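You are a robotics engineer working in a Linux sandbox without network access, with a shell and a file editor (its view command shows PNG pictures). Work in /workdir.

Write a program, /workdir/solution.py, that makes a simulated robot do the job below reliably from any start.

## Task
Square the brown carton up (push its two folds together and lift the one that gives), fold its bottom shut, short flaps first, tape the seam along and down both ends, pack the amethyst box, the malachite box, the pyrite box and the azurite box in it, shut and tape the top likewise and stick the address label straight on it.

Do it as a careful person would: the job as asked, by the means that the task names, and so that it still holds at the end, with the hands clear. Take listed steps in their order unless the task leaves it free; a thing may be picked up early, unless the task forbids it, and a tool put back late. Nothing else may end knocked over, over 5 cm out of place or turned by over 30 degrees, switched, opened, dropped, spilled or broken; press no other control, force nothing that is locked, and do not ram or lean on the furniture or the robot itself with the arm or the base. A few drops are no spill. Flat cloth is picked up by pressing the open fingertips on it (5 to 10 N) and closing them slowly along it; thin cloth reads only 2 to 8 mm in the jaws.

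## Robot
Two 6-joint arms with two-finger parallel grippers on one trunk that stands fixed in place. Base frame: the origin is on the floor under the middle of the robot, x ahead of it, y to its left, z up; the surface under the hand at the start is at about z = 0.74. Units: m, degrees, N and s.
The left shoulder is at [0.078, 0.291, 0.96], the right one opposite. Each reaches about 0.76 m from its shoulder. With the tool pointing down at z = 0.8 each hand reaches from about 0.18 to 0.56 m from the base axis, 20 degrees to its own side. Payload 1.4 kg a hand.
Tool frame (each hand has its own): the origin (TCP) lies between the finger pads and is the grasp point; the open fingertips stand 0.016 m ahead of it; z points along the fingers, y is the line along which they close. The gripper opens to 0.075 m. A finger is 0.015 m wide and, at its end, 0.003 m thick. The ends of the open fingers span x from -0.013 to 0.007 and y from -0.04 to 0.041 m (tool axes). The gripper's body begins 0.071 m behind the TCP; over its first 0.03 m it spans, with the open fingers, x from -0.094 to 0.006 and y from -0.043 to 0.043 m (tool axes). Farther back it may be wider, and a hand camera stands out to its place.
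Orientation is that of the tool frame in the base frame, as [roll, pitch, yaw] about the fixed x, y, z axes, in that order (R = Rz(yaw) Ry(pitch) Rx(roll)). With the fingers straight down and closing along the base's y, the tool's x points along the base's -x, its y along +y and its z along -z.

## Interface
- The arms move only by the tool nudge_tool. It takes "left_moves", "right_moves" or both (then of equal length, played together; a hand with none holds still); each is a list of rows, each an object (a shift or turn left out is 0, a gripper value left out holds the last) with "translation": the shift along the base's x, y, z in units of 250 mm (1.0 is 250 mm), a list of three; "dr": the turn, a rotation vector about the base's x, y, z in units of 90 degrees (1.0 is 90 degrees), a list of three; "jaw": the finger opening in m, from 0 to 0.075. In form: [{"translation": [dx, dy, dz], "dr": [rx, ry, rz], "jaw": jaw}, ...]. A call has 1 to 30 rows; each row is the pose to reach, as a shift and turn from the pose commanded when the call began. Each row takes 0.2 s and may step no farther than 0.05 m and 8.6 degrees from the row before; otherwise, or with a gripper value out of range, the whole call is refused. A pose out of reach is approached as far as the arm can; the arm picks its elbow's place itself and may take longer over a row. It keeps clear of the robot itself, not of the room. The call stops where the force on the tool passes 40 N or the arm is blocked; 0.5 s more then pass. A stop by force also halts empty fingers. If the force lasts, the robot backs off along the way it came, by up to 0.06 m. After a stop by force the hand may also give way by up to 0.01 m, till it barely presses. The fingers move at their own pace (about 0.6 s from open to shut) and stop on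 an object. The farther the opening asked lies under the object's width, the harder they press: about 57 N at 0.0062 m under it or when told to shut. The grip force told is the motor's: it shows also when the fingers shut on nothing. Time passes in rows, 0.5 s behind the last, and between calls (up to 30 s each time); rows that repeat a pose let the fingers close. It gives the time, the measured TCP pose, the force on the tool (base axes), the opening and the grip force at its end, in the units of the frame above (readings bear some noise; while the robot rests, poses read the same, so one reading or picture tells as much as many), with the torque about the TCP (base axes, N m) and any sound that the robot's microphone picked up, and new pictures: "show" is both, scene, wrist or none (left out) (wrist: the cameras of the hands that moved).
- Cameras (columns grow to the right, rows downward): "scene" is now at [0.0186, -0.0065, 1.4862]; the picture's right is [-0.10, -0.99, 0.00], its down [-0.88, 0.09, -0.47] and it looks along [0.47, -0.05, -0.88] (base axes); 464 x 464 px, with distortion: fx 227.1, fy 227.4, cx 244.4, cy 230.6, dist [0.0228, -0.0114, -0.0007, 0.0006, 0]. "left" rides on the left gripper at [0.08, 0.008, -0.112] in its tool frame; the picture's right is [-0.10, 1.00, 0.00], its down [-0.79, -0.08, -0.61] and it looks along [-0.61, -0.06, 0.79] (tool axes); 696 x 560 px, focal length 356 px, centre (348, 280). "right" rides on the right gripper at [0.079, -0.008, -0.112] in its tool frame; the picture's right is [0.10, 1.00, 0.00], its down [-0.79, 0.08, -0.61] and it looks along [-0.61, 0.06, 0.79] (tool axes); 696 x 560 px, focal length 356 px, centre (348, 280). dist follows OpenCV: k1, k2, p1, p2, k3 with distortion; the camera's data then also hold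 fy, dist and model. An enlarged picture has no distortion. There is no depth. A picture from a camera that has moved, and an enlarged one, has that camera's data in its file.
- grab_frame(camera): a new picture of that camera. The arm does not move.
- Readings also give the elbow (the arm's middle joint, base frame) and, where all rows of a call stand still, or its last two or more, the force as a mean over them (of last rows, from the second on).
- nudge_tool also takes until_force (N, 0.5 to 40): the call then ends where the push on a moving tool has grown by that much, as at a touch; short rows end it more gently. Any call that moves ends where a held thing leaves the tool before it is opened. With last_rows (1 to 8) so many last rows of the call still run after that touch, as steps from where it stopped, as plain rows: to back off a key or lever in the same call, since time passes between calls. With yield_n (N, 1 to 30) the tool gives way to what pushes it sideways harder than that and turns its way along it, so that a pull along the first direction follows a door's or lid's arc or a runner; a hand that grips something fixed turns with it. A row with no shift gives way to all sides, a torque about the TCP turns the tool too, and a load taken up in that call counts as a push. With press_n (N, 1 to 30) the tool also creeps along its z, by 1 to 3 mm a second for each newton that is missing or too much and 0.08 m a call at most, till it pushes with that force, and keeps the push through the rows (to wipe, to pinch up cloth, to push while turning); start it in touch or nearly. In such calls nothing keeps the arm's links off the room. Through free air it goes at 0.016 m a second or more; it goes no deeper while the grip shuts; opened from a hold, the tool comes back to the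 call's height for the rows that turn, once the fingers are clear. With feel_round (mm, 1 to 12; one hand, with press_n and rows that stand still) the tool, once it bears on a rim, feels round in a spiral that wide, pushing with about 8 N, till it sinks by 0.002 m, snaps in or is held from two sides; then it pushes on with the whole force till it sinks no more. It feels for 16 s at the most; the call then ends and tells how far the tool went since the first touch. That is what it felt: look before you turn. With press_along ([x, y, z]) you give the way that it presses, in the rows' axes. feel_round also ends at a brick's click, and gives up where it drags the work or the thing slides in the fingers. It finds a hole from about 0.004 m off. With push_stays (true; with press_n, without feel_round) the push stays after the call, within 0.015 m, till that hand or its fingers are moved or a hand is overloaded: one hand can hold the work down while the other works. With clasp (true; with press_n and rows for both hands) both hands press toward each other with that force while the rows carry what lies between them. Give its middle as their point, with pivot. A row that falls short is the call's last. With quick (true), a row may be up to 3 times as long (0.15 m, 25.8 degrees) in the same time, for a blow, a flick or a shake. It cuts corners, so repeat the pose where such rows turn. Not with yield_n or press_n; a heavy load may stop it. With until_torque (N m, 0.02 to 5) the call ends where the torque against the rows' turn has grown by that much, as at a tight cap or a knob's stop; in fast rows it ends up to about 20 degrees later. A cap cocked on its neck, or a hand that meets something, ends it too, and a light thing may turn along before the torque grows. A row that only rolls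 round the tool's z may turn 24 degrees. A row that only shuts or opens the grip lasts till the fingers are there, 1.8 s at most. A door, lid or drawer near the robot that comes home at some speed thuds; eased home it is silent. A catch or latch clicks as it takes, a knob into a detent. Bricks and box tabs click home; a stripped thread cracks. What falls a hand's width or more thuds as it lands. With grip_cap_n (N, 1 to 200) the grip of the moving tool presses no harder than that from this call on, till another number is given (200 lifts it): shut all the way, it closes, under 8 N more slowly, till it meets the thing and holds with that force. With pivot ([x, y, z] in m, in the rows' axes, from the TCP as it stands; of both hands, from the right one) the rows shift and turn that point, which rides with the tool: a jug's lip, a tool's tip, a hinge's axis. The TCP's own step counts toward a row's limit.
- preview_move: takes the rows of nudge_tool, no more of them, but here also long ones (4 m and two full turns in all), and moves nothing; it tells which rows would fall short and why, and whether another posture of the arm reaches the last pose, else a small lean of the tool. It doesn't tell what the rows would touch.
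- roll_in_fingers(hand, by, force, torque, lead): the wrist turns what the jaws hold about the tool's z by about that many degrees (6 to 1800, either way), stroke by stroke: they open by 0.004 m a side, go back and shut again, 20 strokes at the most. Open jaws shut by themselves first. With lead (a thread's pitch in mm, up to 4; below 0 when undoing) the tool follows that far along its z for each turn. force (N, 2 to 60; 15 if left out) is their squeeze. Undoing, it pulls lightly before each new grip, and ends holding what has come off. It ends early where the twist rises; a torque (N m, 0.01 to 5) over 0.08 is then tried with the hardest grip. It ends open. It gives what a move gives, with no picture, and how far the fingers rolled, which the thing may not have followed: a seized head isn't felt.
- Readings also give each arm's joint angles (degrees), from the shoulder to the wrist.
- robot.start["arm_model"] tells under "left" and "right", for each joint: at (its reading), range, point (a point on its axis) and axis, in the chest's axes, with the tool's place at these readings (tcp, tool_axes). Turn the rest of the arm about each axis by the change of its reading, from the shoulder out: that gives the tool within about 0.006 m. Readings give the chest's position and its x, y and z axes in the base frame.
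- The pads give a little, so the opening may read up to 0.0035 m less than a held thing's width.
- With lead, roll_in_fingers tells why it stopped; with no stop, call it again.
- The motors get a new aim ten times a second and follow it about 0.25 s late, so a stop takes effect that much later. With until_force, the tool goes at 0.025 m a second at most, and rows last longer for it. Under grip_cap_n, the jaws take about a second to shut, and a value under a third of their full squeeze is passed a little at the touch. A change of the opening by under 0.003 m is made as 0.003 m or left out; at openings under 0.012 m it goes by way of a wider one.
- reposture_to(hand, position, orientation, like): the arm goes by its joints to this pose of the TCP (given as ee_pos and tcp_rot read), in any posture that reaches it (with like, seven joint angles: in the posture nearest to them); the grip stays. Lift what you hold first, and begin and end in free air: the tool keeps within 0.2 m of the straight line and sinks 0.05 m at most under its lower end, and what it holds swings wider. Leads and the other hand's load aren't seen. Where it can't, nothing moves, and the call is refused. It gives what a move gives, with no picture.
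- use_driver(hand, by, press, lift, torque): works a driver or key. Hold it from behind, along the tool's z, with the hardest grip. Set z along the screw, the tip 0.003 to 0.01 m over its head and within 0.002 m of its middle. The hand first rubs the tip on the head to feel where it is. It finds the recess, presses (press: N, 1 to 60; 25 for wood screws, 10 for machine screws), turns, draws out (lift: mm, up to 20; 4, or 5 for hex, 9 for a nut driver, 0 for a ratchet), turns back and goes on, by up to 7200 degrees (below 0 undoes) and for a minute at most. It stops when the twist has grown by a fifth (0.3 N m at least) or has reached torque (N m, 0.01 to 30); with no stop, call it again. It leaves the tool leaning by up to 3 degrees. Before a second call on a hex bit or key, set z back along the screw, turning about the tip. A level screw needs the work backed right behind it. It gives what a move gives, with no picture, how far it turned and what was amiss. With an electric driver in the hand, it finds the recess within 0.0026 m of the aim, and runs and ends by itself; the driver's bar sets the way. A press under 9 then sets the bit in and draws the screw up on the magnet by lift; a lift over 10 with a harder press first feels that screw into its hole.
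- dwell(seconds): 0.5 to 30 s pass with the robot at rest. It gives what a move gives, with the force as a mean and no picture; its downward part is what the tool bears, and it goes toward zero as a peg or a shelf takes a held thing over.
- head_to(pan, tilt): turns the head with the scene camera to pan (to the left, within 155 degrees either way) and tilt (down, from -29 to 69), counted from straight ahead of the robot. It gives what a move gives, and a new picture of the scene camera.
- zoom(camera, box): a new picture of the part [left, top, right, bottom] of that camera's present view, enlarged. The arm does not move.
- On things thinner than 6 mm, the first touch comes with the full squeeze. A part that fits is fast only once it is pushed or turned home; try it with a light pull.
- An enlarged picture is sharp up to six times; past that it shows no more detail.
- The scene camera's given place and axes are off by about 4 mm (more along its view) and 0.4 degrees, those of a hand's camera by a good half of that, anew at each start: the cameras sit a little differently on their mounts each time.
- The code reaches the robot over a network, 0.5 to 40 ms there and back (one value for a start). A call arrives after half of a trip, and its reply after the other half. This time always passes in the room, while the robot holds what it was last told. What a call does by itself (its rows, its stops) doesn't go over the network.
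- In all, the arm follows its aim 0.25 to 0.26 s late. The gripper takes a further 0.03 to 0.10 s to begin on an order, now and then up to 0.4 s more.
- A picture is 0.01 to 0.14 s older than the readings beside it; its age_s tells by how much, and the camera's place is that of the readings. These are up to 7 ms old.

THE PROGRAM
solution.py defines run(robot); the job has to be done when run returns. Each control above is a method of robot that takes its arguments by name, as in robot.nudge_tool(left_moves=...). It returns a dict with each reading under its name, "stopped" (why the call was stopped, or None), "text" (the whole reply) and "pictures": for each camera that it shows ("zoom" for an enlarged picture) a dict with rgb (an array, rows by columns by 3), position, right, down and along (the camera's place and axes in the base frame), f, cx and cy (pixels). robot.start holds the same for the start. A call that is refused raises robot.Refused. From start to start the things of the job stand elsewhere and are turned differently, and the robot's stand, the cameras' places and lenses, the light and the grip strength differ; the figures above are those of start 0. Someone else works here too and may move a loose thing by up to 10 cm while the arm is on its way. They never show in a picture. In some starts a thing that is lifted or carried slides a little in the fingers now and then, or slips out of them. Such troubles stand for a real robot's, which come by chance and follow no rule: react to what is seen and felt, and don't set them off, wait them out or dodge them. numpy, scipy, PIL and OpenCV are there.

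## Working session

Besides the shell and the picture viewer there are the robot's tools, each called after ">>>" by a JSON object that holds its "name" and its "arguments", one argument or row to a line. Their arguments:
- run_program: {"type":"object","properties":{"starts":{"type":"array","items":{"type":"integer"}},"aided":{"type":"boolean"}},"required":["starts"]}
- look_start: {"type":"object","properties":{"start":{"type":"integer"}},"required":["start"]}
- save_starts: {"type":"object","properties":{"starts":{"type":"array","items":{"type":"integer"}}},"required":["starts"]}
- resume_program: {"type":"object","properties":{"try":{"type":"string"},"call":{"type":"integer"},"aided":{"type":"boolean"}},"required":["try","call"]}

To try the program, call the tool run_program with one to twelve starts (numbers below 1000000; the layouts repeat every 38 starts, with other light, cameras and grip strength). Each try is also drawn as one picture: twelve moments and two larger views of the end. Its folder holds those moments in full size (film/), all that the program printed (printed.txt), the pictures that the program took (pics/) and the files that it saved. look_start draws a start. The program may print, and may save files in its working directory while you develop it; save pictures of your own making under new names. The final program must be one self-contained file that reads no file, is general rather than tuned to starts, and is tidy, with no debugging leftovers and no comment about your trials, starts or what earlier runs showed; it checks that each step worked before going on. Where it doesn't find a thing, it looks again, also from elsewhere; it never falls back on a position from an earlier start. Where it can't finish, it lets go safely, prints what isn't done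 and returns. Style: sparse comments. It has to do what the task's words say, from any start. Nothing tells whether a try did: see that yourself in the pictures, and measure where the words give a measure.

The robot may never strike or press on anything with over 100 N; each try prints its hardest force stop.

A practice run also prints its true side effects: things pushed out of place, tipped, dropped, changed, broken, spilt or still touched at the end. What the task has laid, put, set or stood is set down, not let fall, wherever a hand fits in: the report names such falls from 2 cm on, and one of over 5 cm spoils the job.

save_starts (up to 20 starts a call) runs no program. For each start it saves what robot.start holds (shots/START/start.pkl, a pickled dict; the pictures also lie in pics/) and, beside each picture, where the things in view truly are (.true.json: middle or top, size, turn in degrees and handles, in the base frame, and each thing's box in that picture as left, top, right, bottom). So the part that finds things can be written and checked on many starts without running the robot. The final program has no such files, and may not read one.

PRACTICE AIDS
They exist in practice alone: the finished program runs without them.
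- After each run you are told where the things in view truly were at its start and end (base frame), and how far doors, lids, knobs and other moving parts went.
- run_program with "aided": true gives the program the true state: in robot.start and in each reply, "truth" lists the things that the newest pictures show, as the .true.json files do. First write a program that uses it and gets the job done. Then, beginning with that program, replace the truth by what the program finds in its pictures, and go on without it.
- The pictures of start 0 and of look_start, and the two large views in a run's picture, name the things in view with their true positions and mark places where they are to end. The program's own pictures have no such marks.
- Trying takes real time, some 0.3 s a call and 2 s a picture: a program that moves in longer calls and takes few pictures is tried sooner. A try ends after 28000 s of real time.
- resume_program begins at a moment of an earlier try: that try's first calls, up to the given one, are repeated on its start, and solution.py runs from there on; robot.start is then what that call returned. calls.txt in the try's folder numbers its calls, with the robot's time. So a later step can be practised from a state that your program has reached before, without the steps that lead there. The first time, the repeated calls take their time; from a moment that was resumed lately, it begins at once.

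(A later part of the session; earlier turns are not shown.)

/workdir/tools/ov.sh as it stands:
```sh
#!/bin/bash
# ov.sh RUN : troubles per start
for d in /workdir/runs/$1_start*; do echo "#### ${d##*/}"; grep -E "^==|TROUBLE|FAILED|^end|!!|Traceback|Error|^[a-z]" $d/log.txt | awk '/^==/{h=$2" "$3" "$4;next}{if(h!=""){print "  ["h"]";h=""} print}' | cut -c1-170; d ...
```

>>> {"name": "run_program", "arguments": {
  "starts": [175,182,171,153,191,194,197,200,203,206,209,212],
  "aided": true
}}

```text
start 175: the program ran to its end; ended at 1296 s after 724 calls; force stops 1, the hardest at 56 N; side effects: none; picture: runs/120_start175/film.png
truly, at the start (base frame, m): brown carton middle [0.304, -0.008, 0.742], turned -49.0 degrees; amethyst box middle [0.37, 0.408, 0.757], turned -84.0 degrees; brown carton inside top [0.272, -0.036, 0.813], turned -49.0 degrees; malachite box middle [0.331, 0.262, 0.757], turned 137.0 degrees; pyrite box middle [0.217, 0.174, 0.757], turned 134.0 degrees; azurite box middle [0.221, 0.264, 0.757], turned -146.0 degrees; address label middle [0.468, 0.162, 0.815], turned -93.0 degrees; brown carton left wall middle [0.281, 0.018, 0.748], turned to 2.0 degrees (shut 90.0, open 0.0); brown carton left bottom flap middle [0.221, -0.034, 0.748], turned to 0.0 degrees (shut 90.0, open 0.0); brown carton left top flap middle [0.342, 0.07, 0.748], turned to 0.0 degrees (shut 90.0, open 0.0); brown carton front bottom flap middle [0.241, -0.063, 0.742], turned to 0.0 degrees (shut 90.0, open 0.0); brown carton front top flap middle [0.368, 0.046, 0.742], turned to 0.0 degrees (shut 90.0, open 0.0); brown carton back wall middle [0.396, -0.114, 0.751], turned to 178.0 degrees (shut 90.0, open 0.0); label feeder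 middle [0.494, 0.161, 0.777], turned -93.0 degrees; brown carton back bottom flap middle [0.332, -0.169, 0.751], turned to 0.0 degrees (shut 90.0, open 0.0); brown carton back top flap middle [0.459, -0.06, 0.751], turned to 0.0 degrees (shut 90.0, open 0.0)
truly, at the end (base frame, m): brown carton middle [0.437, -0.041, 0.79], turned -64.0 degrees; address label middle [0.4, -0.066, 0.84], turned -153.0 degrees; red tape gun middle [0.38, -0.447, 0.769], turned 42.0 degrees; brown carton back wall middle [0.309, -0.105, 0.79], turned to 90.7 degrees (shut 90.0, open 0.0)
truly, parts that move: brown carton left wall turns from 90 (shut) to 0 (open) degrees: 2 at the start, 2 to 135 on the way, 89.3 at the end; brown carton left bottom flap turns from 90 (shut) to 0 (open) degrees: 0 at the start, 0 to 165.4 on the way, 89.7 at the end; brown carton left top flap turns from 90 (shut) to 0 (open) degrees: 0 at the start, -1.4 to 161.7 on the way, 101.2 at the end; brown carton front bottom flap turns from 90 (shut) to 0 (open) degrees: 0 at the start, -1 to 91.1 on the way, 90 at the end; brown carton front top flap turns from 90 (shut) to 0 (open) degrees: 0 at the start, -1.6 to 91.1 on the way, 91 at the end; brown carton back wall turns from 90 (shut) to 0 (open) degrees: 178 at the start, 45 to 178 on the way, 90.7 at the end; brown carton back bottom flap turns from 90 (shut) to 0 (open) degrees: 0 at the start, -11.7 to 91 on the way, 90 at the end; brown carton back top flap turns from 90 (shut) to 0 (open) degrees: 0 at the start, -11 to 90.9 on the way, 90.8 at the end

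start 182: the program ran to its end; ended at 1276 s after 664 calls; force stops 0; side effects: none; picture: runs/120_start182/film.png
truly, at the start (base frame, m): brown carton middle [0.286, -0.11, 0.742], turned -68.0 degrees; amethyst box middle [0.215, 0.168, 0.757], turned 61.0 degrees; brown carton inside top [0.247, -0.126, 0.813], turned -68.0 degrees; malachite box middle [0.259, 0.252, 0.757], turned -5.0 degrees; pyrite box middle [0.528, -0.053, 0.757], turned 135.0 degrees; azurite box middle [0.323, 0.119, 0.757], turned 24.0 degrees; address label middle [0.414, 0.124, 0.815], turned -91.0 degrees; brown carton left wall middle [0.273, -0.078, 0.748], turned to 2.0 degrees (shut 90.0, open 0.0); brown carton left top flap middle [0.347, -0.048, 0.748], turned to 0.0 degrees (shut 90.0, open 0.0); brown carton front top flap middle [0.364, -0.079, 0.742], turned to 0.0 degrees (shut 90.0, open 0.0); label feeder middle [0.44, 0.124, 0.777], turned -91.0 degrees; brown carton left bottom flap middle [0.198, -0.108, 0.748], turned to 0.0 degrees (shut 90.0, open 0.0); brown carton front bottom flap middle [0.208, -0.142, 0.742], turned to 0.0 degrees (shut 90.0, open 0.0); brown carton back wall middle [0.338, -0.24, 0.751], turned to 178.0 degrees (shut 90.0, open 0.0); brown carton back top flap middle [0.416, -0.209, 0.751], turned to 0.0 degrees (shut 90.0, open 0.0); brown carton back bottom flap middle [0.26, -0.271, 0.751], turned to 0.0 degrees (shut 90.0, open 0.0)
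truly, at the end (base frame, m): brown carton middle [0.413, -0.067, 0.79], turned -61.0 degrees; address label middle [0.359, -0.092, 0.839], turned -151.0 degrees; red tape gun middle [0.401, -0.49, 0.769], turned -5.0 degrees; brown carton back wall middle [0.287, -0.136, 0.79], turned to 89.8 degrees (shut 90.0, open 0.0); brown carton right wall middle [0.401, -0.195, 0.79], turned to 90.2 degrees (shut 90.0, open 0.0); brown carton back top flap middle [0.318, -0.119, 0.838], turned to 90.9 degrees (shut 90.0, open 0.0)
truly, parts that move: brown carton left wall turns from 90 (shut) to 0 (open) degrees: 2 at the start, 2 to 135 on the way, 90.2 at the end; brown carton left top flap turns from 90 (shut) to 0 (open) degrees: 0 at the start, 0 to 164.5 on the way, 99.5 at the end; brown carton front top flap turns from 90 (shut) to 0 (open) degrees: 0 at the start, -1.5 to 91.1 on the way, 91 at the end; brown carton left bottom flap turns from 90 (shut) to 0 (open) degrees: 0 at the start, 0 to 163.1 on the way, 89.7 at the end; brown carton front bottom flap turns from 90 (shut) to 0 (open) degrees: 0 at the start, 0 to 91 on the way, 90 at the end; brown carton back wall turns from 90 (shut) to 0 (open) degrees: 178 at the start, 45 to 178 on the way, 89.8 at the end; brown carton back top flap turns from 90 (shut) to 0 (open) degrees: 0 at the start, -6.5 to 91 on the way, 90.9 at the end; brown carton back bottom flap turns from 90 (shut) to 0 (open) degrees: 0 at the start, -11.5 to 91 on the way, 90 at the end

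start 171: the program ran to its end; ended at 1440 s after 781 calls; force stops 0; side effects: none; picture: runs/120_start171/film.png
truly, at the start (base frame, m): brown carton middle [0.375, -0.218, 0.742], turned -79.0 degrees; amethyst box middle [0.277, 0.047, 0.757], turned 123.0 degrees; brown carton inside top [0.334, -0.226, 0.813], turned -79.0 degrees; malachite box middle [0.271, 0.149, 0.757], turned -111.0 degrees; pyrite box middle [0.357, 0.034, 0.757], turned -81.0 degrees; azurite box middle [0.364, 0.157, 0.757], turned 137.0 degrees; address label middle [0.522, 0.125, 0.815], turned -118.0 degrees; brown carton left wall middle [0.369, -0.183, 0.748], turned to 2.0 degrees (shut 90.0, open 0.0); brown carton left bottom flap middle [0.29, -0.199, 0.748], turned to 0.0 degrees (shut 90.0, open 0.0); brown carton front bottom flap middle [0.293, -0.234, 0.742], turned to 0.0 degrees (shut 90.0, open 0.0); brown carton left top flap middle [0.447, -0.168, 0.748], turned to 0.0 degrees (shut 90.0, open 0.0); brown carton front top flap middle [0.458, -0.201, 0.742], turned to 0.0 degrees (shut 90.0, open 0.0); brown carton back wall middle [0.403, -0.355, 0.751], turned to 178.0 degrees (shut 90.0, open 0.0); brown carton back bottom flap middle [0.321, -0.372, 0.751], turned to 0.0 degrees (shut 90.0, open 0.0); brown carton back top flap middle [0.485, -0.338, 0.751], turned to 0.0 degrees (shut 90.0, open 0.0); label feeder middle [0.545, 0.112, 0.777], turned -118.0 degrees
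truly, at the end (base frame, m): address label middle [0.388, -0.097, 0.84], turned -172.0 degrees; red tape gun middle [0.452, -0.576, 0.769], turned 39.0 degrees; brown carton back wall middle [0.303, -0.112, 0.79], turned to 89.9 degrees (shut 90.0, open 0.0); brown carton back top flap middle [0.339, -0.11, 0.838], turned to 90.8 degrees (shut 90.0, open 0.0)
truly, parts that move: brown carton left wall turns from 90 (shut) to 0 (open) degrees: 2 at the start, 2 to 135 on the way, 90.1 at the end; brown carton left bottom flap turns from 90 (shut) to 0 (open) degrees: 0 at the start, 0 to 165 on the way, 89.7 at the end; brown carton front bottom flap turns from 90 (shut) to 0 (open) degrees: 0 at the start, -1 to 91.1 on the way, 90 at the end; brown carton left top flap turns from 90 (shut) to 0 (open) degrees: 0 at the start, 0 to 161.4 on the way, 98 at the end; brown carton front top flap turns from 90 (shut) to 0 (open) degrees: 0 at the start, -3.8 to 90.9 on the way, 90.7 at the end; brown carton back wall turns from 90 (shut) to 0 (open) degrees: 178 at the start, 45 to 178 on the way, 89.9 at the end; brown carton back bottom flap turns from 90 (shut) to 0 (open) degrees: 0 at the start, -8.8 to 91.1 on the way, 90 at the end; brown carton back top flap turns from 90 (shut) to 0 (open) degrees: 0 at the start, -8.7 to 90.9 on the way, 90.8 at the end

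start 153: the program ran to its end; ended at 1207 s after 649 calls; force stops 0; side effects: none; picture: runs/120_start153/film.png
truly, at the start (base frame, m): brown carton middle [0.452, -0.073, 0.742], turned -83.0 degrees; amethyst box middle [0.296, 0.078, 0.757], turned -148.0 degrees; brown carton inside top [0.41, -0.078, 0.813], turned -83.0 degrees; malachite box middle [0.474, 0.156, 0.757], turned 132.0 degrees; pyrite box middle [0.358, 0.169, 0.757], turned 94.0 degrees; azurite box middle [0.402, 0.293, 0.757], turned 99.0 degrees; address label middle [0.574, 0.171, 0.815], turned -89.0 degrees; brown carton left bottom flap middle [0.368, -0.048, 0.748], turned to 0.0 degrees (shut 90.0, open 0.0); brown carton front bottom flap middle [0.369, -0.083, 0.742], turned to 0.0 degrees (shut 90.0, open 0.0); brown carton left wall middle [0.448, -0.038, 0.748], turned to 2.0 degrees (shut 90.0, open 0.0); brown carton back bottom flap middle [0.385, -0.222, 0.751], turned to 0.0 degrees (shut 90.0, open 0.0); brown carton back wall middle [0.468, -0.212, 0.751], turned to 178.0 degrees (shut 90.0, open 0.0); brown carton left top flap middle [0.527, -0.029, 0.748], turned to 0.0 degrees (shut 90.0, open 0.0); brown carton front top flap middle [0.535, -0.063, 0.742], turned to 0.0 degrees (shut 90.0, open 0.0); brown carton back top flap middle [0.552, -0.202, 0.751], turned to 0.0 degrees (shut 90.0, open 0.0); label feeder middle [0.6, 0.172, 0.777], turned -89.0 degrees
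truly, at the end (base frame, m): address label middle [0.395, -0.11, 0.842], turned 179.0 degrees; brown carton right top flap middle [0.369, -0.159, 0.828], turned to 100.3 degrees (shut 90.0, open 0.0); brown carton back wall middle [0.295, -0.093, 0.79], turned to 92.3 degrees (shut 90.0, open 0.0); brown carton back top flap middle [0.331, -0.091, 0.838], turned to 90.3 degrees (shut 90.0, open 0.0); red tape gun middle [0.523, -0.53, 0.769], turned 4.0 degrees
truly, parts that move: brown carton left bottom flap turns from 90 (shut) to 0 (open) degrees: 0 at the start, 0 to 166.8 on the way, 89.7 at the end; brown carton front bottom flap turns from 90 (shut) to 0 (open) degrees: 0 at the start, 0 to 90.1 on the way, 90 at the end; brown carton left wall turns from 90 (shut) to 0 (open) degrees: 2 at the start, 2 to 135 on the way, 87.7 at the end; brown carton back bottom flap turns from 90 (shut) to 0 (open) degrees: 0 at the start, -8.1 to 90.7 on the way, 90 at the end; brown carton back wall turns from 90 (shut) to 0 (open) degrees: 178 at the start, 45 to 178 on the way, 92.3 at the end; brown carton left top flap turns from 90 (shut) to 0 (open) degrees: 0 at the start, 0 to 137.3 on the way, 90 at the end; brown carton front top flap turns from 90 (shut) to 0 (open) degrees: 0 at the start, -0.2 to 90.2 on the way, 88.1 at the end; brown carton back top flap turns from 90 (shut) to 0 (open) degrees: 0 at the start, -0.8 to 90.7 on the way, 90.3 at the end

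start 191: the program ran to its end; ended at 1806 s after 964 calls; force stops 0; side effects: none; picture: runs/120_start191/film.png
truly, at the start (base frame, m): brown carton middle [0.452, -0.073, 0.742], turned -83.0 degrees; amethyst box middle [0.296, 0.078, 0.757], turned -148.0 degrees; brown carton inside top [0.41, -0.078, 0.813], turned -83.0 degrees; malachite box middle [0.474, 0.156, 0.757], turned 132.0 degrees; pyrite box middle [0.358, 0.169, 0.757], turned 94.0 degrees; azurite box middle [0.403, 0.293, 0.757], turned 99.0 degrees; address label middle [0.574, 0.171, 0.815], turned -89.0 degrees; brown carton left bottom flap middle [0.368, -0.048, 0.748], turned to 0.0 degrees (shut 90.0, open 0.0); brown carton front bottom flap middle [0.369, -0.083, 0.742], turned to 0.0 degrees (shut 90.0, open 0.0); brown carton left wall middle [0.448, -0.038, 0.748], turned to 2.0 degrees (shut 90.0, open 0.0); brown carton back bottom flap middle [0.385, -0.222, 0.751], turned to 0.0 degrees (shut 90.0, open 0.0); brown carton back wall middle [0.468, -0.212, 0.751], turned to 178.0 degrees (shut 90.0, open 0.0); brown carton left top flap middle [0.527, -0.029, 0.748], turned to 0.0 degrees (shut 90.0, open 0.0); brown carton front top flap middle [0.535, -0.064, 0.742], turned to 0.0 degrees (shut 90.0, open 0.0); brown carton back top flap middle [0.551, -0.202, 0.751], turned to 0.0 degrees (shut 90.0, open 0.0); label feeder middle [0.6, 0.171, 0.777], turned -89.0 degrees
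truly, at the end (base frame, m): address label middle [0.388, -0.109, 0.841], turned 177.0 degrees; brown carton right top flap middle [0.362, -0.16, 0.827], turned to 101.4 degrees (shut 90.0, open 0.0); brown carton back wall middle [0.289, -0.093, 0.79], turned to 92.1 degrees (shut 90.0, open 0.0); brown carton back top flap middle [0.324, -0.092, 0.838], turned to 90.4 degrees (shut 90.0, open 0.0)
truly, parts that move: brown carton left bottom flap turns from 90 (shut) to 0 (open) degrees: 0 at the start, 0 to 164.5 on the way, 89.7 at the end; brown carton front bottom flap turns from 90 (shut) to 0 (open) degrees: 0 at the start, 0 to 89.9 on the way, 89.9 at the end; brown carton left wall turns from 90 (shut) to 0 (open) degrees: 2 at the start, 2 to 135 on the way, 87.9 at the end; brown carton back bottom flap turns from 90 (shut) to 0 (open) degrees: 0 at the start, -8.3 to 90.8 on the way, 89.9 at the end; brown carton back wall turns from 90 (shut) to 0 (open) degrees: 178 at the start, 45 to 178 on the way, 92.1 at the end; brown carton left top flap turns from 90 (shut) to 0 (open) degrees: 0 at the start, 0 to 137.2 on the way, 90.1 at the end; brown carton front top flap turns from 90 (shut) to 0 (open) degrees: 0 at the start, -1.2 to 90.1 on the way, 89.9 at the end; brown carton back top flap turns from 90 (shut) to 0 (open) degrees: 0 at the start, -8.8 to 90.8 on the way, 90.4 at the end

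start 194: the program ran to its end; ended at 1559 s after 856 calls; force stops 0; side effects: none; picture: runs/120_start194/film.png
truly, at the start (base frame, m): brown carton middle [0.43, -0.035, 0.742], turned -90.0 degrees; amethyst box middle [0.335, 0.172, 0.757], turned -85.0 degrees; brown carton inside top [0.387, -0.035, 0.813], turned -90.0 degrees; malachite box middle [0.328, 0.37, 0.757], turned -53.0 degrees; pyrite box middle [0.577, 0.111, 0.757], turned 16.0 degrees; azurite box middle [0.462, 0.319, 0.757], turned -9.0 degrees; address label middle [0.56, 0.22, 0.815], turned -90.0 degrees; brown carton left bottom flap middle [0.35, 0.0, 0.748], turned to 0.0 degrees (shut 90.0, open 0.0); brown carton front bottom flap middle [0.346, -0.035, 0.742], turned to 0.0 degrees (shut 90.0, open 0.0); brown carton back bottom flap middle [0.346, -0.175, 0.751], turned to 0.0 degrees (shut 90.0, open 0.0); brown carton left wall middle [0.43, 0.0, 0.748], turned to 2.0 degrees (shut 90.0, open 0.0); brown carton back wall middle [0.43, -0.175, 0.751], turned to 178.0 degrees (shut 90.0, open 0.0); brown carton left top flap middle [0.509, 0.0, 0.748], turned to 0.0 degrees (shut 90.0, open 0.0); brown carton front top flap middle [0.513, -0.035, 0.742], turned to 0.0 degrees (shut 90.0, open 0.0); label feeder middle [0.586, 0.22, 0.777], turned -90.0 degrees; brown carton back top flap middle [0.513, -0.175, 0.751], turned to 0.0 degrees (shut 90.0, open 0.0)
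truly, at the end (base frame, m): brown carton middle [0.445, -0.068, 0.79], turned -90.0 degrees; address label middle [0.394, -0.063, 0.84], turned -179.0 degrees; red tape gun middle [0.466, -0.403, 0.769], turned 13.0 degrees; brown carton right wall middle [0.373, -0.175, 0.79], turned to 90.0 degrees (shut 90.0, open 0.0); brown carton right top flap middle [0.373, -0.139, 0.832], turned to 93.8 degrees (shut 90.0, open 0.0)
truly, parts that move: brown carton left bottom flap turns from 90 (shut) to 0 (open) degrees: 0 at the start, 0 to 165.5 on the way, 89.7 at the end; brown carton front bottom flap turns from 90 (shut) to 0 (open) degrees: 0 at the start, 0 to 91.1 on the way, 90 at the end; brown carton back bottom flap turns from 90 (shut) to 0 (open) degrees: 0 at the start, -9.2 to 91.1 on the way, 90 at the end; brown carton left wall turns from 90 (shut) to 0 (open) degrees: 2 at the start, 2 to 135 on the way, 90 at the end; brown carton back wall turns from 90 (shut) to 0 (open) degrees: 178 at the start, 45 to 178 on the way, 90 at the end; brown carton left top flap turns from 90 (shut) to 0 (open) degrees: 0 at the start, 0 to 163.7 on the way, 99.4 at the end; brown carton front top flap turns from 90 (shut) to 0 (open) degrees: 0 at the start, -0.7 to 90.7 on the way, 90.6 at the end; brown carton back top flap turns from 90 (shut) to 0 (open) degrees: 0 at the start, -8 to 90.7 on the way, 90.6 at the end

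start 197: the program ran to its end; ended at 1403 s after 729 calls; force stops 0; side effects: none; picture: runs/120_start197/film.png
truly, at the start (base frame, m): brown carton middle [0.476, -0.202, 0.742], turned 103.0 degrees; amethyst box middle [0.317, 0.057, 0.757], turned 73.0 degrees; brown carton inside top [0.517, -0.192, 0.813], turned 103.0 degrees; malachite box middle [0.416, 0.266, 0.757], turned 102.0 degrees; pyrite box middle [0.625, -0.034, 0.757], turned -27.0 degrees; azurite box middle [0.45, 0.115, 0.757], turned 156.0 degrees; address label middle [0.581, 0.079, 0.815], turned -86.0 degrees; brown carton front top flap middle [0.394, -0.221, 0.742], turned to 0.0 degrees (shut 90.0, open 0.0); brown carton left top flap middle [0.406, -0.255, 0.748], turned to 0.0 degrees (shut 90.0, open 0.0); brown carton back top flap middle [0.362, -0.085, 0.751], turned to 0.0 degrees (shut 90.0, open 0.0); brown carton left wall middle [0.484, -0.236, 0.748], turned to 2.0 degrees (shut 90.0, open 0.0); brown carton right top flap middle [0.358, -0.05, 0.744], turned to -0.0 degrees (shut 90.0, open 0.0); brown carton back wall middle [0.444, -0.066, 0.751], turned to 178.0 degrees (shut 90.0, open 0.0); brown carton right wall middle [0.435, -0.031, 0.744], turned to 2.0 degrees (shut 90.0, open 0.0); brown carton left bottom flap middle [0.562, -0.218, 0.748], turned to 0.0 degrees (shut 90.0, open 0.0); brown carton front bottom flap middle [0.558, -0.182, 0.742], turned to 0.0 degrees (shut 90.0, open 0.0)
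truly, at the end (base frame, m): brown carton middle [0.299, -0.165, 0.79], turned 115.0 degrees; address label middle [0.358, -0.146, 0.84], turned -154.0 degrees; red tape gun middle [0.475, -0.498, 0.769], turned 42.0 degrees; brown carton left top flap middle [0.392, -0.198, 0.827], turned to 101.1 degrees (shut 90.0, open 0.0); brown carton front top flap middle [0.331, -0.15, 0.838], turned to 90.6 degrees (shut 90.0, open 0.0); brown carton left wall middle [0.408, -0.229, 0.79], turned to 87.7 degrees (shut 90.0, open 0.0); brown carton back top flap middle [0.394, -0.114, 0.838], turned to 90.6 degrees (shut 90.0, open 0.0)
truly, parts that move: brown carton front top flap turns from 90 (shut) to 0 (open) degrees: 0 at the start, -10.7 to 90.8 on the way, 90.6 at the end; brown carton left top flap turns from 90 (shut) to 0 (open) degrees: 0 at the start, 0 to 167.8 on the way, 101.1 at the end; brown carton back top flap turns from 90 (shut) to 0 (open) degrees: 0 at the start, -11 to 90.7 on the way, 90.6 at the end; brown carton left wall turns from 90 (shut) to 0 (open) degrees: 2 at the start, 2 to 135 on the way, 87.7 at the end; brown carton right top flap turns from 90 (shut) to 0 (open) degrees: -0 at the start, -0 to 163.8 on the way, 100.1 at the end; brown carton back wall turns from 90 (shut) to 0 (open) degrees: 178 at the start, 45 to 178 on the way, 92.3 at the end; brown carton right wall turns from 90 (shut) to 0 (open) degrees: 2 at the start, 2 to 135 on the way, 87.7 at the end; brown carton left bottom flap turns from 90 (shut) to 0 (open) degrees: 0 at the start, 0 to 164.6 on the way, 89.7 at the end

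start 200: the program ran to its end; ended at 1234 s after 658 calls; force stops 0; side effects: none; picture: runs/120_start200/film.png
truly, at the start (base frame, m): amethyst box middle [0.422, 0.133, 0.757], turned -127.0 degrees; brown carton inside top [0.389, -0.15, 0.813], turned -83.0 degrees; malachite box middle [0.407, 0.224, 0.757], turned -174.0 degrees; pyrite box middle [0.53, 0.066, 0.757], turned -106.0 degrees; azurite box middle [0.537, 0.23, 0.757], turned 147.0 degrees; address label middle [0.648, 0.203, 0.815], turned -104.0 degrees; brown carton left bottom flap middle [0.347, -0.12, 0.748], turned to 0.0 degrees (shut 90.0, open 0.0); brown carton front bottom flap middle [0.347, -0.156, 0.742], turned to 0.0 degrees (shut 90.0, open 0.0); brown carton left wall middle [0.426, -0.11, 0.748], turned to 2.0 degrees (shut 90.0, open 0.0); brown carton back bottom flap middle [0.365, -0.294, 0.751], turned to 0.0 degrees (shut 90.0, open 0.0); brown carton left top flap middle [0.505, -0.1, 0.748], turned to 0.0 degrees (shut 90.0, open 0.0); brown carton front top flap middle [0.514, -0.135, 0.742], turned to 0.0 degrees (shut 90.0, open 0.0); brown carton back wall middle [0.448, -0.284, 0.751], turned to 178.0 degrees (shut 90.0, open 0.0); brown carton back top flap middle [0.531, -0.273, 0.751], turned to 0.0 degrees (shut 90.0, open 0.0)
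truly, at the end (base frame, m): address label middle [0.428, -0.08, 0.84], turned -180.0 degrees; brown carton right top flap middle [0.408, -0.144, 0.828], turned to 100.1 degrees (shut 90.0, open 0.0)
truly, parts that move: brown carton left bottom flap turns from 90 (shut) to 0 (open) degrees: 0 at the start, 0 to 162.7 on the way, 89.7 at the end; brown carton front bottom flap turns from 90 (shut) to 0 (open) degrees: 0 at the start, 0 to 90.4 on the way, 90 at the end; brown carton left wall turns from 90 (shut) to 0 (open) degrees: 2 at the start, 2 to 135 on the way, 88.2 at the end; brown carton back bottom flap turns from 90 (shut) to 0 (open) degrees: 0 at the start, -12 to 91.1 on the way, 90 at the end; brown carton left top flap turns from 90 (shut) to 0 (open) degrees: 0 at the start, 0 to 166.1 on the way, 101 at the end; brown carton front top flap turns from 90 (shut) to 0 (open) degrees: 0 at the start, -0.3 to 90.8 on the way, 90.8 at the end; brown carton back wall turns from 90 (shut) to 0 (open) degrees: 178 at the start, 45 to 178 on the way, 91.8 at the end; brown carton back top flap turns from 90 (shut) to 0 (open) degrees: 0 at the start, -10.3 to 90.9 on the way, 90.7 at the end

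start 203: the program ran to its end; ended at 1412 s after 770 calls; force stops 0; side effects: none; picture: runs/120_start203/film.png
truly, at the start (base frame, m): brown carton middle [0.37, -0.182, 0.742], turned -112.0 degrees; amethyst box middle [0.265, 0.085, 0.757], turned -100.0 degrees; brown carton inside top [0.331, -0.167, 0.813], turned -112.0 degrees; malachite box middle [0.274, 0.223, 0.757], turned -19.0 degrees; pyrite box middle [0.416, 0.174, 0.757], turned -50.0 degrees; azurite box middle [0.35, 0.032, 0.757], turned 13.0 degrees; address label middle [0.53, 0.072, 0.815], turned -85.0 degrees; brown carton left wall middle [0.383, -0.15, 0.748], turned to 2.0 degrees (shut 90.0, open 0.0); brown carton left bottom flap middle [0.309, -0.12, 0.748], turned to 0.0 degrees (shut 90.0, open 0.0); brown carton front bottom flap middle [0.293, -0.151, 0.742], turned to 0.0 degrees (shut 90.0, open 0.0); brown carton left top flap middle [0.458, -0.179, 0.748], turned to 0.0 degrees (shut 90.0, open 0.0); brown carton front top flap middle [0.448, -0.213, 0.742], turned to 0.0 degrees (shut 90.0, open 0.0); brown carton back wall middle [0.318, -0.312, 0.751], turned to 178.0 degrees (shut 90.0, open 0.0); brown carton back bottom flap middle [0.241, -0.281, 0.751], turned to 0.0 degrees (shut 90.0, open 0.0); brown carton back top flap middle [0.396, -0.343, 0.751], turned to 0.0 degrees (shut 90.0, open 0.0); label feeder middle [0.556, 0.074, 0.777], turned -85.0 degrees
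truly, at the end (base frame, m): brown carton middle [0.385, -0.144, 0.79], turned -71.0 degrees; address label middle [0.335, -0.16, 0.839], turned -162.0 degrees; brown carton right wall middle [0.352, -0.268, 0.79], turned to 90.3 degrees (shut 90.0, open 0.0); brown carton right top flap middle [0.341, -0.236, 0.823], turned to 108.6 degrees (shut 90.0, open 0.0); brown carton back wall middle [0.249, -0.19, 0.79], turned to 89.7 degrees (shut 90.0, open 0.0); brown carton back top flap middle [0.283, -0.178, 0.837], turned to 91.2 degrees (shut 90.0, open 0.0); red tape gun middle [0.45, -0.497, 0.769], turned -9.0 degrees; brown carton front top flap middle [0.352, -0.156, 0.837], turned to 91.5 degrees (shut 90.0, open 0.0); brown carton left top flap middle [0.294, -0.099, 0.825], turned to 105.1 degrees (shut 90.0, open 0.0)
truly, parts that move: brown carton left wall turns from 90 (shut) to 0 (open) degrees: 2 at the start, 2 to 135 on the way, 90.3 at the end; brown carton left bottom flap turns from 90 (shut) to 0 (open) degrees: 0 at the start, 0 to 166.1 on the way, 89.7 at the end; brown carton front bottom flap turns from 90 (shut) to 0 (open) degrees: 0 at the start, -1.3 to 91.1 on the way, 90 at the end; brown carton left top flap turns from 90 (shut) to 0 (open) degrees: 0 at the start, -0.3 to 162.8 on the way, 105.1 at the end; brown carton front top flap turns from 90 (shut) to 0 (open) degrees: 0 at the start, -1.4 to 91.6 on the way, 91.5 at the end; brown carton back wall turns from 90 (shut) to 0 (open) degrees: 178 at the start, 45 to 178 on the way, 89.7 at the end; brown carton back bottom flap turns from 90 (shut) to 0 (open) degrees: 0 at the start, -8.8 to 91.1 on the way, 90 at the end; brown carton back top flap turns from 90 (shut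) to 0 (open) degrees: 0 at the start, -8.8 to 91.5 on the way, 91.2 at the end

start 206: the program ran to its end; ended at 1312 s after 700 calls; force stops 0; side effects: none; picture: runs/120_start206/film.png
truly, at the start (base frame, m): brown carton middle [0.394, -0.13, 0.742], turned -68.0 degrees; amethyst box middle [0.233, 0.083, 0.757], turned -98.0 degrees; brown carton inside top [0.354, -0.145, 0.813], turned -68.0 degrees; malachite box middle [0.324, 0.088, 0.757], turned -68.0 degrees; pyrite box middle [0.418, 0.139, 0.757], turned 161.0 degrees; azurite box middle [0.311, 0.249, 0.757], turned -61.0 degrees; address label middle [0.522, 0.142, 0.815], turned -77.0 degrees; brown carton left bottom flap middle [0.306, -0.127, 0.748], turned to 0.0 degrees (shut 90.0, open 0.0); brown carton left wall middle [0.381, -0.097, 0.748], turned to 2.0 degrees (shut 90.0, open 0.0); brown carton front bottom flap middle [0.316, -0.161, 0.742], turned to 0.0 degrees (shut 90.0, open 0.0); brown carton left top flap middle [0.455, -0.068, 0.748], turned to 0.0 degrees (shut 90.0, open 0.0); brown carton front top flap middle [0.471, -0.099, 0.742], turned to 0.0 degrees (shut 90.0, open 0.0); brown carton back bottom flap middle [0.367, -0.291, 0.751], turned to 0.0 degrees (shut 90.0, open 0.0); brown carton back wall middle [0.445, -0.26, 0.751], turned to 178.0 degrees (shut 90.0, open 0.0); brown carton back top flap middle [0.523, -0.229, 0.751], turned to 0.0 degrees (shut 90.0, open 0.0); label feeder middle [0.547, 0.148, 0.777], turned -77.0 degrees
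truly, at the end (base frame, m): brown carton middle [0.44, -0.116, 0.79], turned -74.0 degrees; address label middle [0.397, -0.141, 0.84], turned -166.0 degrees; red tape gun middle [0.444, -0.533, 0.769], turned -4.0 degrees; brown carton right wall middle [0.401, -0.242, 0.79], turned to 87.3 degrees (shut 90.0, open 0.0); brown carton right top flap middle [0.39, -0.208, 0.827], turned to 101.8 degrees (shut 90.0, open 0.0); brown carton back wall middle [0.304, -0.161, 0.79], turned to 92.7 degrees (shut 90.0, open 0.0); brown carton back top flap middle [0.338, -0.152, 0.838], turned to 90.6 degrees (shut 90.0, open 0.0)
truly, parts that move: brown carton left bottom flap turns from 90 (shut) to 0 (open) degrees: 0 at the start, 0 to 165.1 on the way, 89.7 at the end; brown carton left wall turns from 90 (shut) to 0 (open) degrees: 2 at the start, 2 to 135 on the way, 87.3 at the end; brown carton front bottom flap turns from 90 (shut) to 0 (open) degrees: 0 at the start, -0.1 to 90.6 on the way, 90 at the end; brown carton left top flap turns from 90 (shut) to 0 (open) degrees: 0 at the start, 0 to 161.7 on the way, 98.1 at the end; brown carton front top flap turns from 90 (shut) to 0 (open) degrees: 0 at the start, 0 to 90.6 on the way, 90.5 at the end; brown carton back bottom flap turns from 90 (shut) to 0 (open) degrees: 0 at the start, -10.4 to 90.6 on the way, 90 at the end; brown carton back wall turns from 90 (shut) to 0 (open) degrees: 178 at the start, 45 to 178 on the way, 92.7 at the end; brown carton back top flap turns from 90 (shut) to 0 (open) degrees: 0 at the start, -13.6 to 90.7 on the way, 90.6 at the end

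start 209: the program ran to its end; ended at 1240 s after 674 calls; force stops 0; side effects: none; picture: runs/120_start209/film.png
truly, at the start (base frame, m): brown carton middle [0.375, -0.218, 0.742], turned -79.0 degrees; amethyst box middle [0.277, 0.047, 0.757], turned 123.0 degrees; brown carton inside top [0.334, -0.226, 0.813], turned -79.0 degrees; malachite box middle [0.271, 0.149, 0.757], turned -111.0 degrees; pyrite box middle [0.357, 0.034, 0.757], turned -81.0 degrees; azurite box middle [0.364, 0.157, 0.757], turned 137.0 degrees; address label middle [0.522, 0.125, 0.815], turned -118.0 degrees; brown carton left bottom flap middle [0.29, -0.199, 0.748], turned to 0.0 degrees (shut 90.0, open 0.0); brown carton left wall middle [0.369, -0.183, 0.748], turned to 2.0 degrees (shut 90.0, open 0.0); brown carton front bottom flap middle [0.293, -0.234, 0.742], turned to 0.0 degrees (shut 90.0, open 0.0); label feeder middle [0.545, 0.112, 0.777], turned -118.0 degrees; brown carton left top flap middle [0.447, -0.168, 0.748], turned to 0.0 degrees (shut 90.0, open 0.0); brown carton front top flap middle [0.458, -0.201, 0.742], turned to 0.0 degrees (shut 90.0, open 0.0); brown carton back bottom flap middle [0.321, -0.372, 0.751], turned to 0.0 degrees (shut 90.0, open 0.0); brown carton back wall middle [0.403, -0.355, 0.751], turned to 178.0 degrees (shut 90.0, open 0.0); brown carton back top flap middle [0.485, -0.338, 0.751], turned to 0.0 degrees (shut 90.0, open 0.0)
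truly, at the end (base frame, m): address label middle [0.385, -0.101, 0.839], turned -174.0 degrees; red tape gun middle [0.452, -0.582, 0.769], turned 39.0 degrees; brown carton back wall middle [0.292, -0.116, 0.79], turned to 90.3 degrees (shut 90.0, open 0.0); brown carton back top flap middle [0.327, -0.114, 0.837], turned to 91.1 degrees (shut 90.0, open 0.0)
truly, parts that move: brown carton left bottom flap turns from 90 (shut) to 0 (open) degrees: 0 at the start, 0 to 164.6 on the way, 89.7 at the end; brown carton left wall turns from 90 (shut) to 0 (open) degrees: 2 at the start, 2 to 135 on the way, 89.7 at the end; brown carton front bottom flap turns from 90 (shut) to 0 (open) degrees: 0 at the start, 0 to 91.1 on the way, 90 at the end; brown carton left top flap turns from 90 (shut) to 0 (open) degrees: 0 at the start, 0 to 166.1 on the way, 103.4 at the end; brown carton front top flap turns from 90 (shut) to 0 (open) degrees: 0 at the start, -2.1 to 91.3 on the way, 91.2 at the end; brown carton back bottom flap turns from 90 (shut) to 0 (open) degrees: 0 at the start, -10.2 to 91 on the way, 90 at the end; brown carton back wall turns from 90 (shut) to 0 (open) degrees: 178 at the start, 45 to 178 on the way, 90.3 at the end; brown carton back top flap turns from 90 (shut) to 0 (open) degrees: 0 at the start, -7.5 to 91.2 on the way, 91.1 at the end

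start 212: the program ran to its end; ended at 1260 s after 651 calls; force stops 0; side effects: none; picture: runs/120_start212/film.png
truly, at the start (base frame, m): brown carton middle [0.446, -0.1, 0.742], turned -74.0 degrees; amethyst box middle [0.438, 0.069, 0.757], turned -77.0 degrees; brown carton inside top [0.406, -0.112, 0.813], turned -74.0 degrees; malachite box middle [0.414, 0.169, 0.757], turned -134.0 degrees; pyrite box middle [0.667, -0.058, 0.757], turned -108.0 degrees; azurite box middle [0.501, 0.22, 0.757], turned -78.0 degrees; address label middle [0.605, 0.157, 0.815], turned -119.0 degrees; brown carton left bottom flap middle [0.36, -0.088, 0.748], turned to 0.0 degrees (shut 90.0, open 0.0); brown carton front bottom flap middle [0.366, -0.123, 0.742], turned to 0.0 degrees (shut 90.0, open 0.0); brown carton left wall middle [0.437, -0.066, 0.748], turned to 2.0 degrees (shut 90.0, open 0.0); brown carton back bottom flap middle [0.403, -0.258, 0.751], turned to 0.0 degrees (shut 90.0, open 0.0); brown carton left top flap middle [0.514, -0.045, 0.748], turned to 0.0 degrees (shut 90.0, open 0.0); brown carton back wall middle [0.484, -0.235, 0.751], turned to 178.0 degrees (shut 90.0, open 0.0); brown carton front top flap middle [0.527, -0.077, 0.742], turned to 0.0 degrees (shut 90.0, open 0.0); label feeder middle [0.627, 0.145, 0.777], turned -119.0 degrees; brown carton back top flap middle [0.565, -0.212, 0.751], turned to 0.0 degrees (shut 90.0, open 0.0)
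truly, at the end (base frame, m): address label middle [0.416, -0.099, 0.84], turned -174.0 degrees; brown carton back wall middle [0.318, -0.105, 0.79], turned to 91.6 degrees (shut 90.0, open 0.0); brown carton back top flap middle [0.354, -0.101, 0.838], turned to 90.8 degrees (shut 90.0, open 0.0)
truly, parts that move: brown carton left bottom flap turns from 90 (shut) to 0 (open) degrees: 0 at the start, 0 to 163.6 on the way, 89.7 at the end; brown carton front bottom flap turns from 90 (shut) to 0 (open) degrees: 0 at the start, -0.1 to 90.8 on the way, 90 at the end; brown carton left wall turns from 90 (shut) to 0 (open) degrees: 2 at the start, 2 to 135 on the way, 88.4 at the end; brown carton back bottom flap turns from 90 (shut) to 0 (open) degrees: 0 at the start, -11.1 to 90.8 on the way, 90 at the end; brown carton left top flap turns from 90 (shut) to 0 (open) degrees: 0 at the start, 0 to 162.9 on the way, 101.1 at the end; brown carton back wall turns from 90 (shut) to 0 (open) degrees: 178 at the start, 45 to 178 on the way, 91.6 at the end; brown carton front top flap turns from 90 (shut) to 0 (open) degrees: 0 at the start, -0.8 to 90.9 on the way, 90.8 at the end; brown carton back top flap turns from 90 (shut) to 0 (open) degrees: 0 at the start, -11 to 90.8 on the way, 90.8 at the end
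```

```bash
cd /workdir && bash tools/ov.sh 120
```

```text
#### 120_start153
  [2 square_up t=16.5]
  TROUBLE: the malachite box has moved
  [10 pack t=562.1]
  TROUBLE: a move ended early: stopped in row 5 (left hand): the held thing left the tool; the commanded pose is now the measured one
  [12 fold_long_flaps t=827.9]
   !! reach fold_long_flaps right 1 [ -9.  54. 135. -87.   7.  82.]
  [17 return_gun t=1183.4]
end 1206.6 C[366 -87 790] y-88 t90 W? B?/90/?/? T?/100/?/90
#### 120_start171
  [10 pack t=577.9]
  TROUBLE: a move ended early: stopped in row 5 (left hand): the held thing left the tool; the commanded pose is now the measured one
  [13 tape_end t=895.2]
  TROUBLE: a move ended early: stopped in row 29 (right hand): the held thing left the tool; the commanded pose is now the measured one
  [15 tape_end t=1166.0]
  TROUBLE: a move ended early: stopped in row 1 (right hand): the held thing left the tool; the commanded pose is now the measured one
  TROUBLE: the roller of the tape gun is not to be seen
  [17 return_gun t=1417.2]
end 1440.4  W? B?/?/?/? T?/96/?/91
#### 120_start175
  [9 turn_upright t=561.8]
   !! reach raise_up<turn_upright left -2 [ 81.  18. 150. -57. 123. -60.]
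  [16 stick_label t=1197.8]
  TROUBLE: a move ended early: stopped in row 1 (left hand): the force on the tool passed its limit at 56 N (the readings are from after the stop); the commanded pose is 
  [17 return_gun t=1295.0]
end 1296.0 C[373 -73 790] y-64 t90 W? B?/?/?/? T?/99/?/?
#### 120_start182
  [12 fold_long_flaps t=848.8]
   !! reach travel<travel<hover<fold_long_flaps right 1 [-9. 53. 66. 87. 39. 45.]
   !! reach settle<hover<fold_long_flaps right 1 [-9. 53. 66. 87. 39. 45.]
  [17 return_gun t=1253.4]
end 1275.7 C[350 -102 790] y-61 t90 W? B?/?/?/90 T?/?/?/91
#### 120_start191
  [2 square_up t=16.6]
  TROUBLE: the malachite box cannot be reached
  [6 tape_end t=308.2]
  TROUBLE: a move ended early: stopped in row 6 (right hand): the held thing left the tool; the commanded pose is now the measured one
  TROUBLE: a move ended early: stopped in row 7 (right hand): the held thing left the tool; the commanded pose is now the measured one
  TROUBLE: a move ended early: stopped in row 14 (right hand): the held thing left the tool; the commanded pose is now the measured one
  [17 return_gun t=1781.6]
end 1805.5 C[360 -88 790] y-88 t90 W? B?/?/?/? T?/101/?/90
#### 120_start194
  [8 tape_end t=485.6]
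  TROUBLE: a move ended early: stopped in row 14 (right hand): the held thing left the tool; the commanded pose is now the measured one
  [13 tape_end t=1107.5]
  TROUBLE: a move ended early: stopped in row 30 (right hand): the held thing left the tool; the commanded pose is now the measured one
  [17 return_gun t=1535.7]
end 1559.0  y-90 t90 W? B?/?/?/? T?/94/?/?
#### 120_start197
  [3 stand_up t=222.9]
   !! reach raise_up<stand_up left 1 [ 77.  30. 134. -60. 111. -63.]
   !! reach check_pinch<raise_up<stand_up left 1 [ 77.  30. 134. -60. 111. -63.]
  TROUBLE: the flap is not in the fingers
  [17 return_gun t=1402.1]
end 1403.1 C[362 -132 838] y115 t90 W88 B90/?/?/? T101/?/91/91
#### 120_start200
  [12 fold_long_flaps t=843.7]
   !! reach fold_long_flaps right 1 [ -6.  56. 128. -87.  11.  87.]
  [17 return_gun t=1210.1]
end 1234.4  y-90 t90 W? B?/?/?/? T?/100/?/?
#### 120_start203
  [15 tape_end t=1085.4]
  TROUBLE: the tape did not take
  [17 return_gun t=1388.2]
end 1412.2 C[317 -167 790] y-71 t90 W? B?/90/?/90 T105/109/92/91
#### 120_start206
  [12 fold_long_flaps t=920.1]
   !! reach fold_long_flaps right 0 [ -9.  54. 135. -88.   7.  83.]
  [17 return_gun t=1288.5]
end 1311.9 C[372 -138 790] y-74 t90 W? B?/?/?/90 T?/102/?/91
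#### 120_start209
  [17 return_gun t=1218.9]
end 1240.5  W? B?/?/?/? T?/102/?/91
#### 120_start212
  [17 return_gun t=1235.3]
end 1259.6 C[390 -96 790] y-84 t90 W? B?/?/?/? T?/?/?/91
```

```bash
cd /workdir && for d in runs/120_start*; do echo "$d: $(grep -E 'All done|Not done' $d/printed.txt | head -2)"; done; sed -n '/== 16/,$p' runs/120_start175/log.txt | cut -c1-220; cat src/j_label.py
```

```text
runs/120_start153: 
runs/120_start171: 
runs/120_start175: 
runs/120_start182: 
runs/120_start191: 
runs/120_start194: 
runs/120_start197: 
runs/120_start200: 
runs/120_start203: 
runs/120_start206: 
runs/120_start209: 
runs/120_start212: 
== 16 stick_label t=1197.8
   plan [370 -70 0] 30 -1
  1204 see rated<hover<take_by_ends<s up[368 -66] y0 s0 sc0.42 err[-0 -0] C[370 -69 790] y-90 t90 W89 B90/90/?/? T102/99/91/91
  1213 see rated<slide<straighten<tak up[372 -69] y27 s0 sc0.45 err[0 -1] C[372 -72 790] y-64 t90 W89 B90/90/?/? T102/99/91/91
   label 0.84 [-3 5 1] 0
  TROUBLE: a move ended early: stopped in row 1 (left hand): the force on the tool passed its limit at 56 N (the readings are from after the stop); the commanded pose is now the measured one
  1237 see rated<recognise<recover up[371 -69] y27 s0 sc0.46 err[-0 -1] C[372 -72 790] y-64 t90 W? B?/?/?/? T?/99/?/?
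  1237 see rated<recognise<recover up[372 -69] y27 s0 sc0.48 err[0 -1] C[372 -72 790] y-64 t90 W? B?/?/?/? T?/99/?/?
  1237 see rated<recognise<recover up[371 -68] y26 s0 sc0.42 err[-0 0] C[372 -72 790] y-64 t90 W? B?/?/?/? T?/99/?/?
   plan [371 -69 0] 27 -1
   label 0.85 [-4 5 0] 0
  1263 see rated<lay_label<stick_labe up[372 -70] y27 s0 sc0.50 err[0 -2] C[372 -72 790] y-64 t90 W89 B90/?/90/? T102/99/91/91
   twist 0.0
  1295 see rated<stick_label up[373 -71] y27 s0 sc0.47 err[1 -1] C[373 -73 790] y-64 t90 W? B?/?/?/? T?/99/?/?
   stuck ('[25 8 27]', -90)
== 17 return_gun t=1295.0
end 1296.0 C[373 -73 790] y-64 t90 W? B?/?/?/? T?/99/?/?


# ------------------------------------------------------------------- label

NEARING = ((-0.035, 0.03, 0.03), (-0.03, 0.015, 0.03), (-0.018, 0.01, 0.03), (0.016, -0.008, 0.03))
PEELING = ((0.012, 0.002), (0, 0.007), (-0.02, 0.012), (-0.045, 0.03), (-0.075, 0.06), (-0.095, 0.1))
LAYING = ((0.02, 0.085), (0.022, 0.07), (0.012, 0.05), (0.004, 0.03), (0, 0.012), (0, 0.006))


def pinching(bot, P, yaw, flip, jaw):
    """The left hand slanting down to P with one finger over the other; flip tells which."""
    return {'left': bot.pose('left', P, frame(heading(yaw) * cos(36) - UP * sin(36), -UP * flip), jaw, vec(-0.003, 0, 0.016))}


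def at_label(bot, label, flip, inward, up=0.0, jaw=None):
    return pinching(bot, label.place((inward - LABEL[0] / 2, 0, LABEL_Z + up)), label.yaw, flip, jaw)


def label_place(job, carton, right=0.0, up=0.0):
    """A point over the label's place, between the seam and the carton's front wall."""
    return carton.at(right, 0.02 * job.label_side, up + 0.002)


def laying(job, carton, flip, right, up, jaw=None, twist=0.0):
    return pinching(job.bot, label_place(job, carton, right - 0.04, up), carton.yaw - 90 - twist, flip, jaw)


def pressing(job, carton, right, up, force=0.0):
    return {'right': job.bot.pose('right', label_place(job, carton, right, up), down(carton.yaw / 2, 10, 25), 0, force=-UP * force)}


def plan_label(job):
    """Where the carton should stand, and the flip of the hand, so that the label can be both taken and laid."""
    bot, others = job.bot, job.blocks(job.carton) + job.gun_home.blocks()
    taking = {flip: [at_label(bot, job.label, flip, *where)['left'] for where in NEARING + PEELING] for flip in (1, -1)}
    reach = {flip: min(room('left', pose) for pose in poses) for flip, poses in taking.items()}
    swept = {flip: bot.sweep(*({'left': pose} for pose in poses)) for flip, poses in taking.items()}

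    def margin(carton, flip):
        least = min(reach[flip], 1000 * gap(*swept[flip], carton.blocks()) - 6)
        if least < -8:
            return least
        goals = [laying(job, carton, flip, *where, twist=twist) for where in (LAYING[0], (-0.08, 0.06)) for twist in (-5, 5)]
        least = min(least, least_room(*goals, pressing(job, carton, 0.035, 0.035), pressing(job, carton, -0.04, 0.035)))
        if carton is job.carton or least < 0:
            return least
        clasp = Clasp(carton.middle, carton.yaw, best_pitch(bot, job.carton, carton))
        return min(least, clasp.reach(bot), 1000 * gap(*bot.sweep(clasp.goal(bot, out=0.03)), others),
                   1000 * gap(level(carton.centre, 0.78)[None], 0.13, others))
    places = [replace(job.carton, centre=job.spot + vec(x, y, 0), yaw=yaw) for x in np.arange(-0.03, 0.1, 0.03)
              for y in np.arange(0, -0.14, -0.025) for yaw in (0, 20, 30) if job.spot[0] + x > job.table_from + 0.08]
    places.sort(key=lambda carton: apart(carton.centre, job.spot) + carton.yaw / 600)
    rated = []
    for plan in itertools.product([job.carton, *places], (1, -1)):
        rated.append((margin(*plan), plan))
        if rated[-1][0] >= min(7, max(reach.values())):
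            break
    return max(rated, key=lambda r: r[0])[1]


def take_label(job):
    bot = job.bot

    def at(label, *where):
        return at_label(bot, label, job.label_flip, *where)

    def see_closely(label, reach, swing):
        pic = job.look_from('left')
        label, score = fit(pic, label, reach, swing, 0.8 * reach)
        return fit_tilted(pic, label, vec(-LABEL[0] / 2, 0, LABEL_Z)), score
    for _ in range(3):
        job.park()
        job.label = job.find('label', find_label, job.label, 0.35)
        there, job.label_flip = plan_label(job)
        print('   plan', mm(there.centre), round(there.yaw), job.label_flip)
        if there is not job.carton:
            job.spot = level(there.centre)
            straighten(job, there.yaw, 5)
            job.park()
        job.travel(at(job.label, *NEARING[0]))
        bot.go(at(job.label, *NEARING[1]))
        bot.settle('left')
        seen, score = see_closely(job.label, 0.036, 10)
        print('   label', round(score, 2), mm(seen.centre - job.label.centre), round(seen.yaw - job.label.yaw))
        if score > 0.5:
            break
    else:
        raise Trouble('the label does not stay put')
    bot.go(at(seen, *NEARING[2]))
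    bot.settle('left')
    seen = see_closely(seen, 0.02, 5)[0]
    inward, up, jaw = NEARING[3]
    for less in (0, 0.008):
        bot.go(at(seen, inward - less, up + less / 2, jaw), step=0.008, hold=1)
        bot.settle('left')
        if bot.grip('left', 0, rows=6, grip_cap_n=200) < 0.003:
            break
        bot.grip('left', jaw)
    else:
        raise Trouble('the fingers catch on the feeder')
    job.label_state = 'held'
    bot.go(*[at(seen, *where) for where in PEELING], step=0.01)


def check_label_is_off(job):
    label = find_label([job.look(level(job.label.centre, LABEL_Z), 0.3)])
    if label is not None and not label.differs(job.label, 0.03, 15):
        job.label_state = 'on its feeder'
        raise Trouble('the label did not come off its feeder')


def lay_label(job):
    """Lays it along the seam; the right hand presses it on before the left lets go."""
    bot, twist = job.bot, 0.0

    def lay(right, up, jaw=None):
        return laying(job, job.carton, job.label_flip, right, up, jaw, twist)
    job.travel(lay(0.02, 0.09), pace=0.025)
    bot.settle('left')
    check_label_is_off(job)
    job.see_carton()
    job.travel(lay(*LAYING[0]))
    bot.settle('left')
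    # With the other flip the gripper hides the label.
    if job.label_flip > 0:
        twist = np.clip(held_label_twist(job.look(job.carton.at(0, 0, 0.05), 0.3), bot.point('left'), job.carton.yaw - 90), -5, 5)
    print('   twist', round(twist, 1))
    bot.go(*[lay(*where) for where in LAYING[1:]], step=0.008)
    job.label_state = 'laid'
    press_label(job, 0.035)
    bot.go(lay(0, 0.008, 0.01), hold=3)
    bot.go(lay(-0.04, 0.012), step=0.006)
    bot.go(lay(-0.08, 0.06))


def press_label(job, right):
    job.bot.go({'right': job.bot.shifted('right', UP * 0.05)})
    job.travel(pressing(job, job.carton, right, 0.035))
    job.bot.go(pressing(job, job.carton, right, 0.004), pressing(job, job.carton, right, 0, 5), step=0.012)


def stick_label(job):
    if job.label_state == 'on its feeder':
        take_label(job)
    if job.label_state == 'held':
        lay_label(job)
    job.park('left')
    for right in (0, -0.04):
        press_label(job, right)
    job.bot.go({'right': job.bot.shifted('right', UP * 0.07)})
    job.park()
    check_label_is_off(job)
    label = find_label([job.see_carton()], job.carton.hinge + 0.003)
    print('   stuck', label and (mm(label.centre - job.carton.centre), round(label.yaw - job.carton.yaw)))
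    if label is None or apart(label.centre, label_place(job, job.carton)) > 0.035 or abs(wrap(label.yaw - job.carton.yaw + 90, 180)) > 10:
        raise Trouble('the label is not straight on the carton')
```

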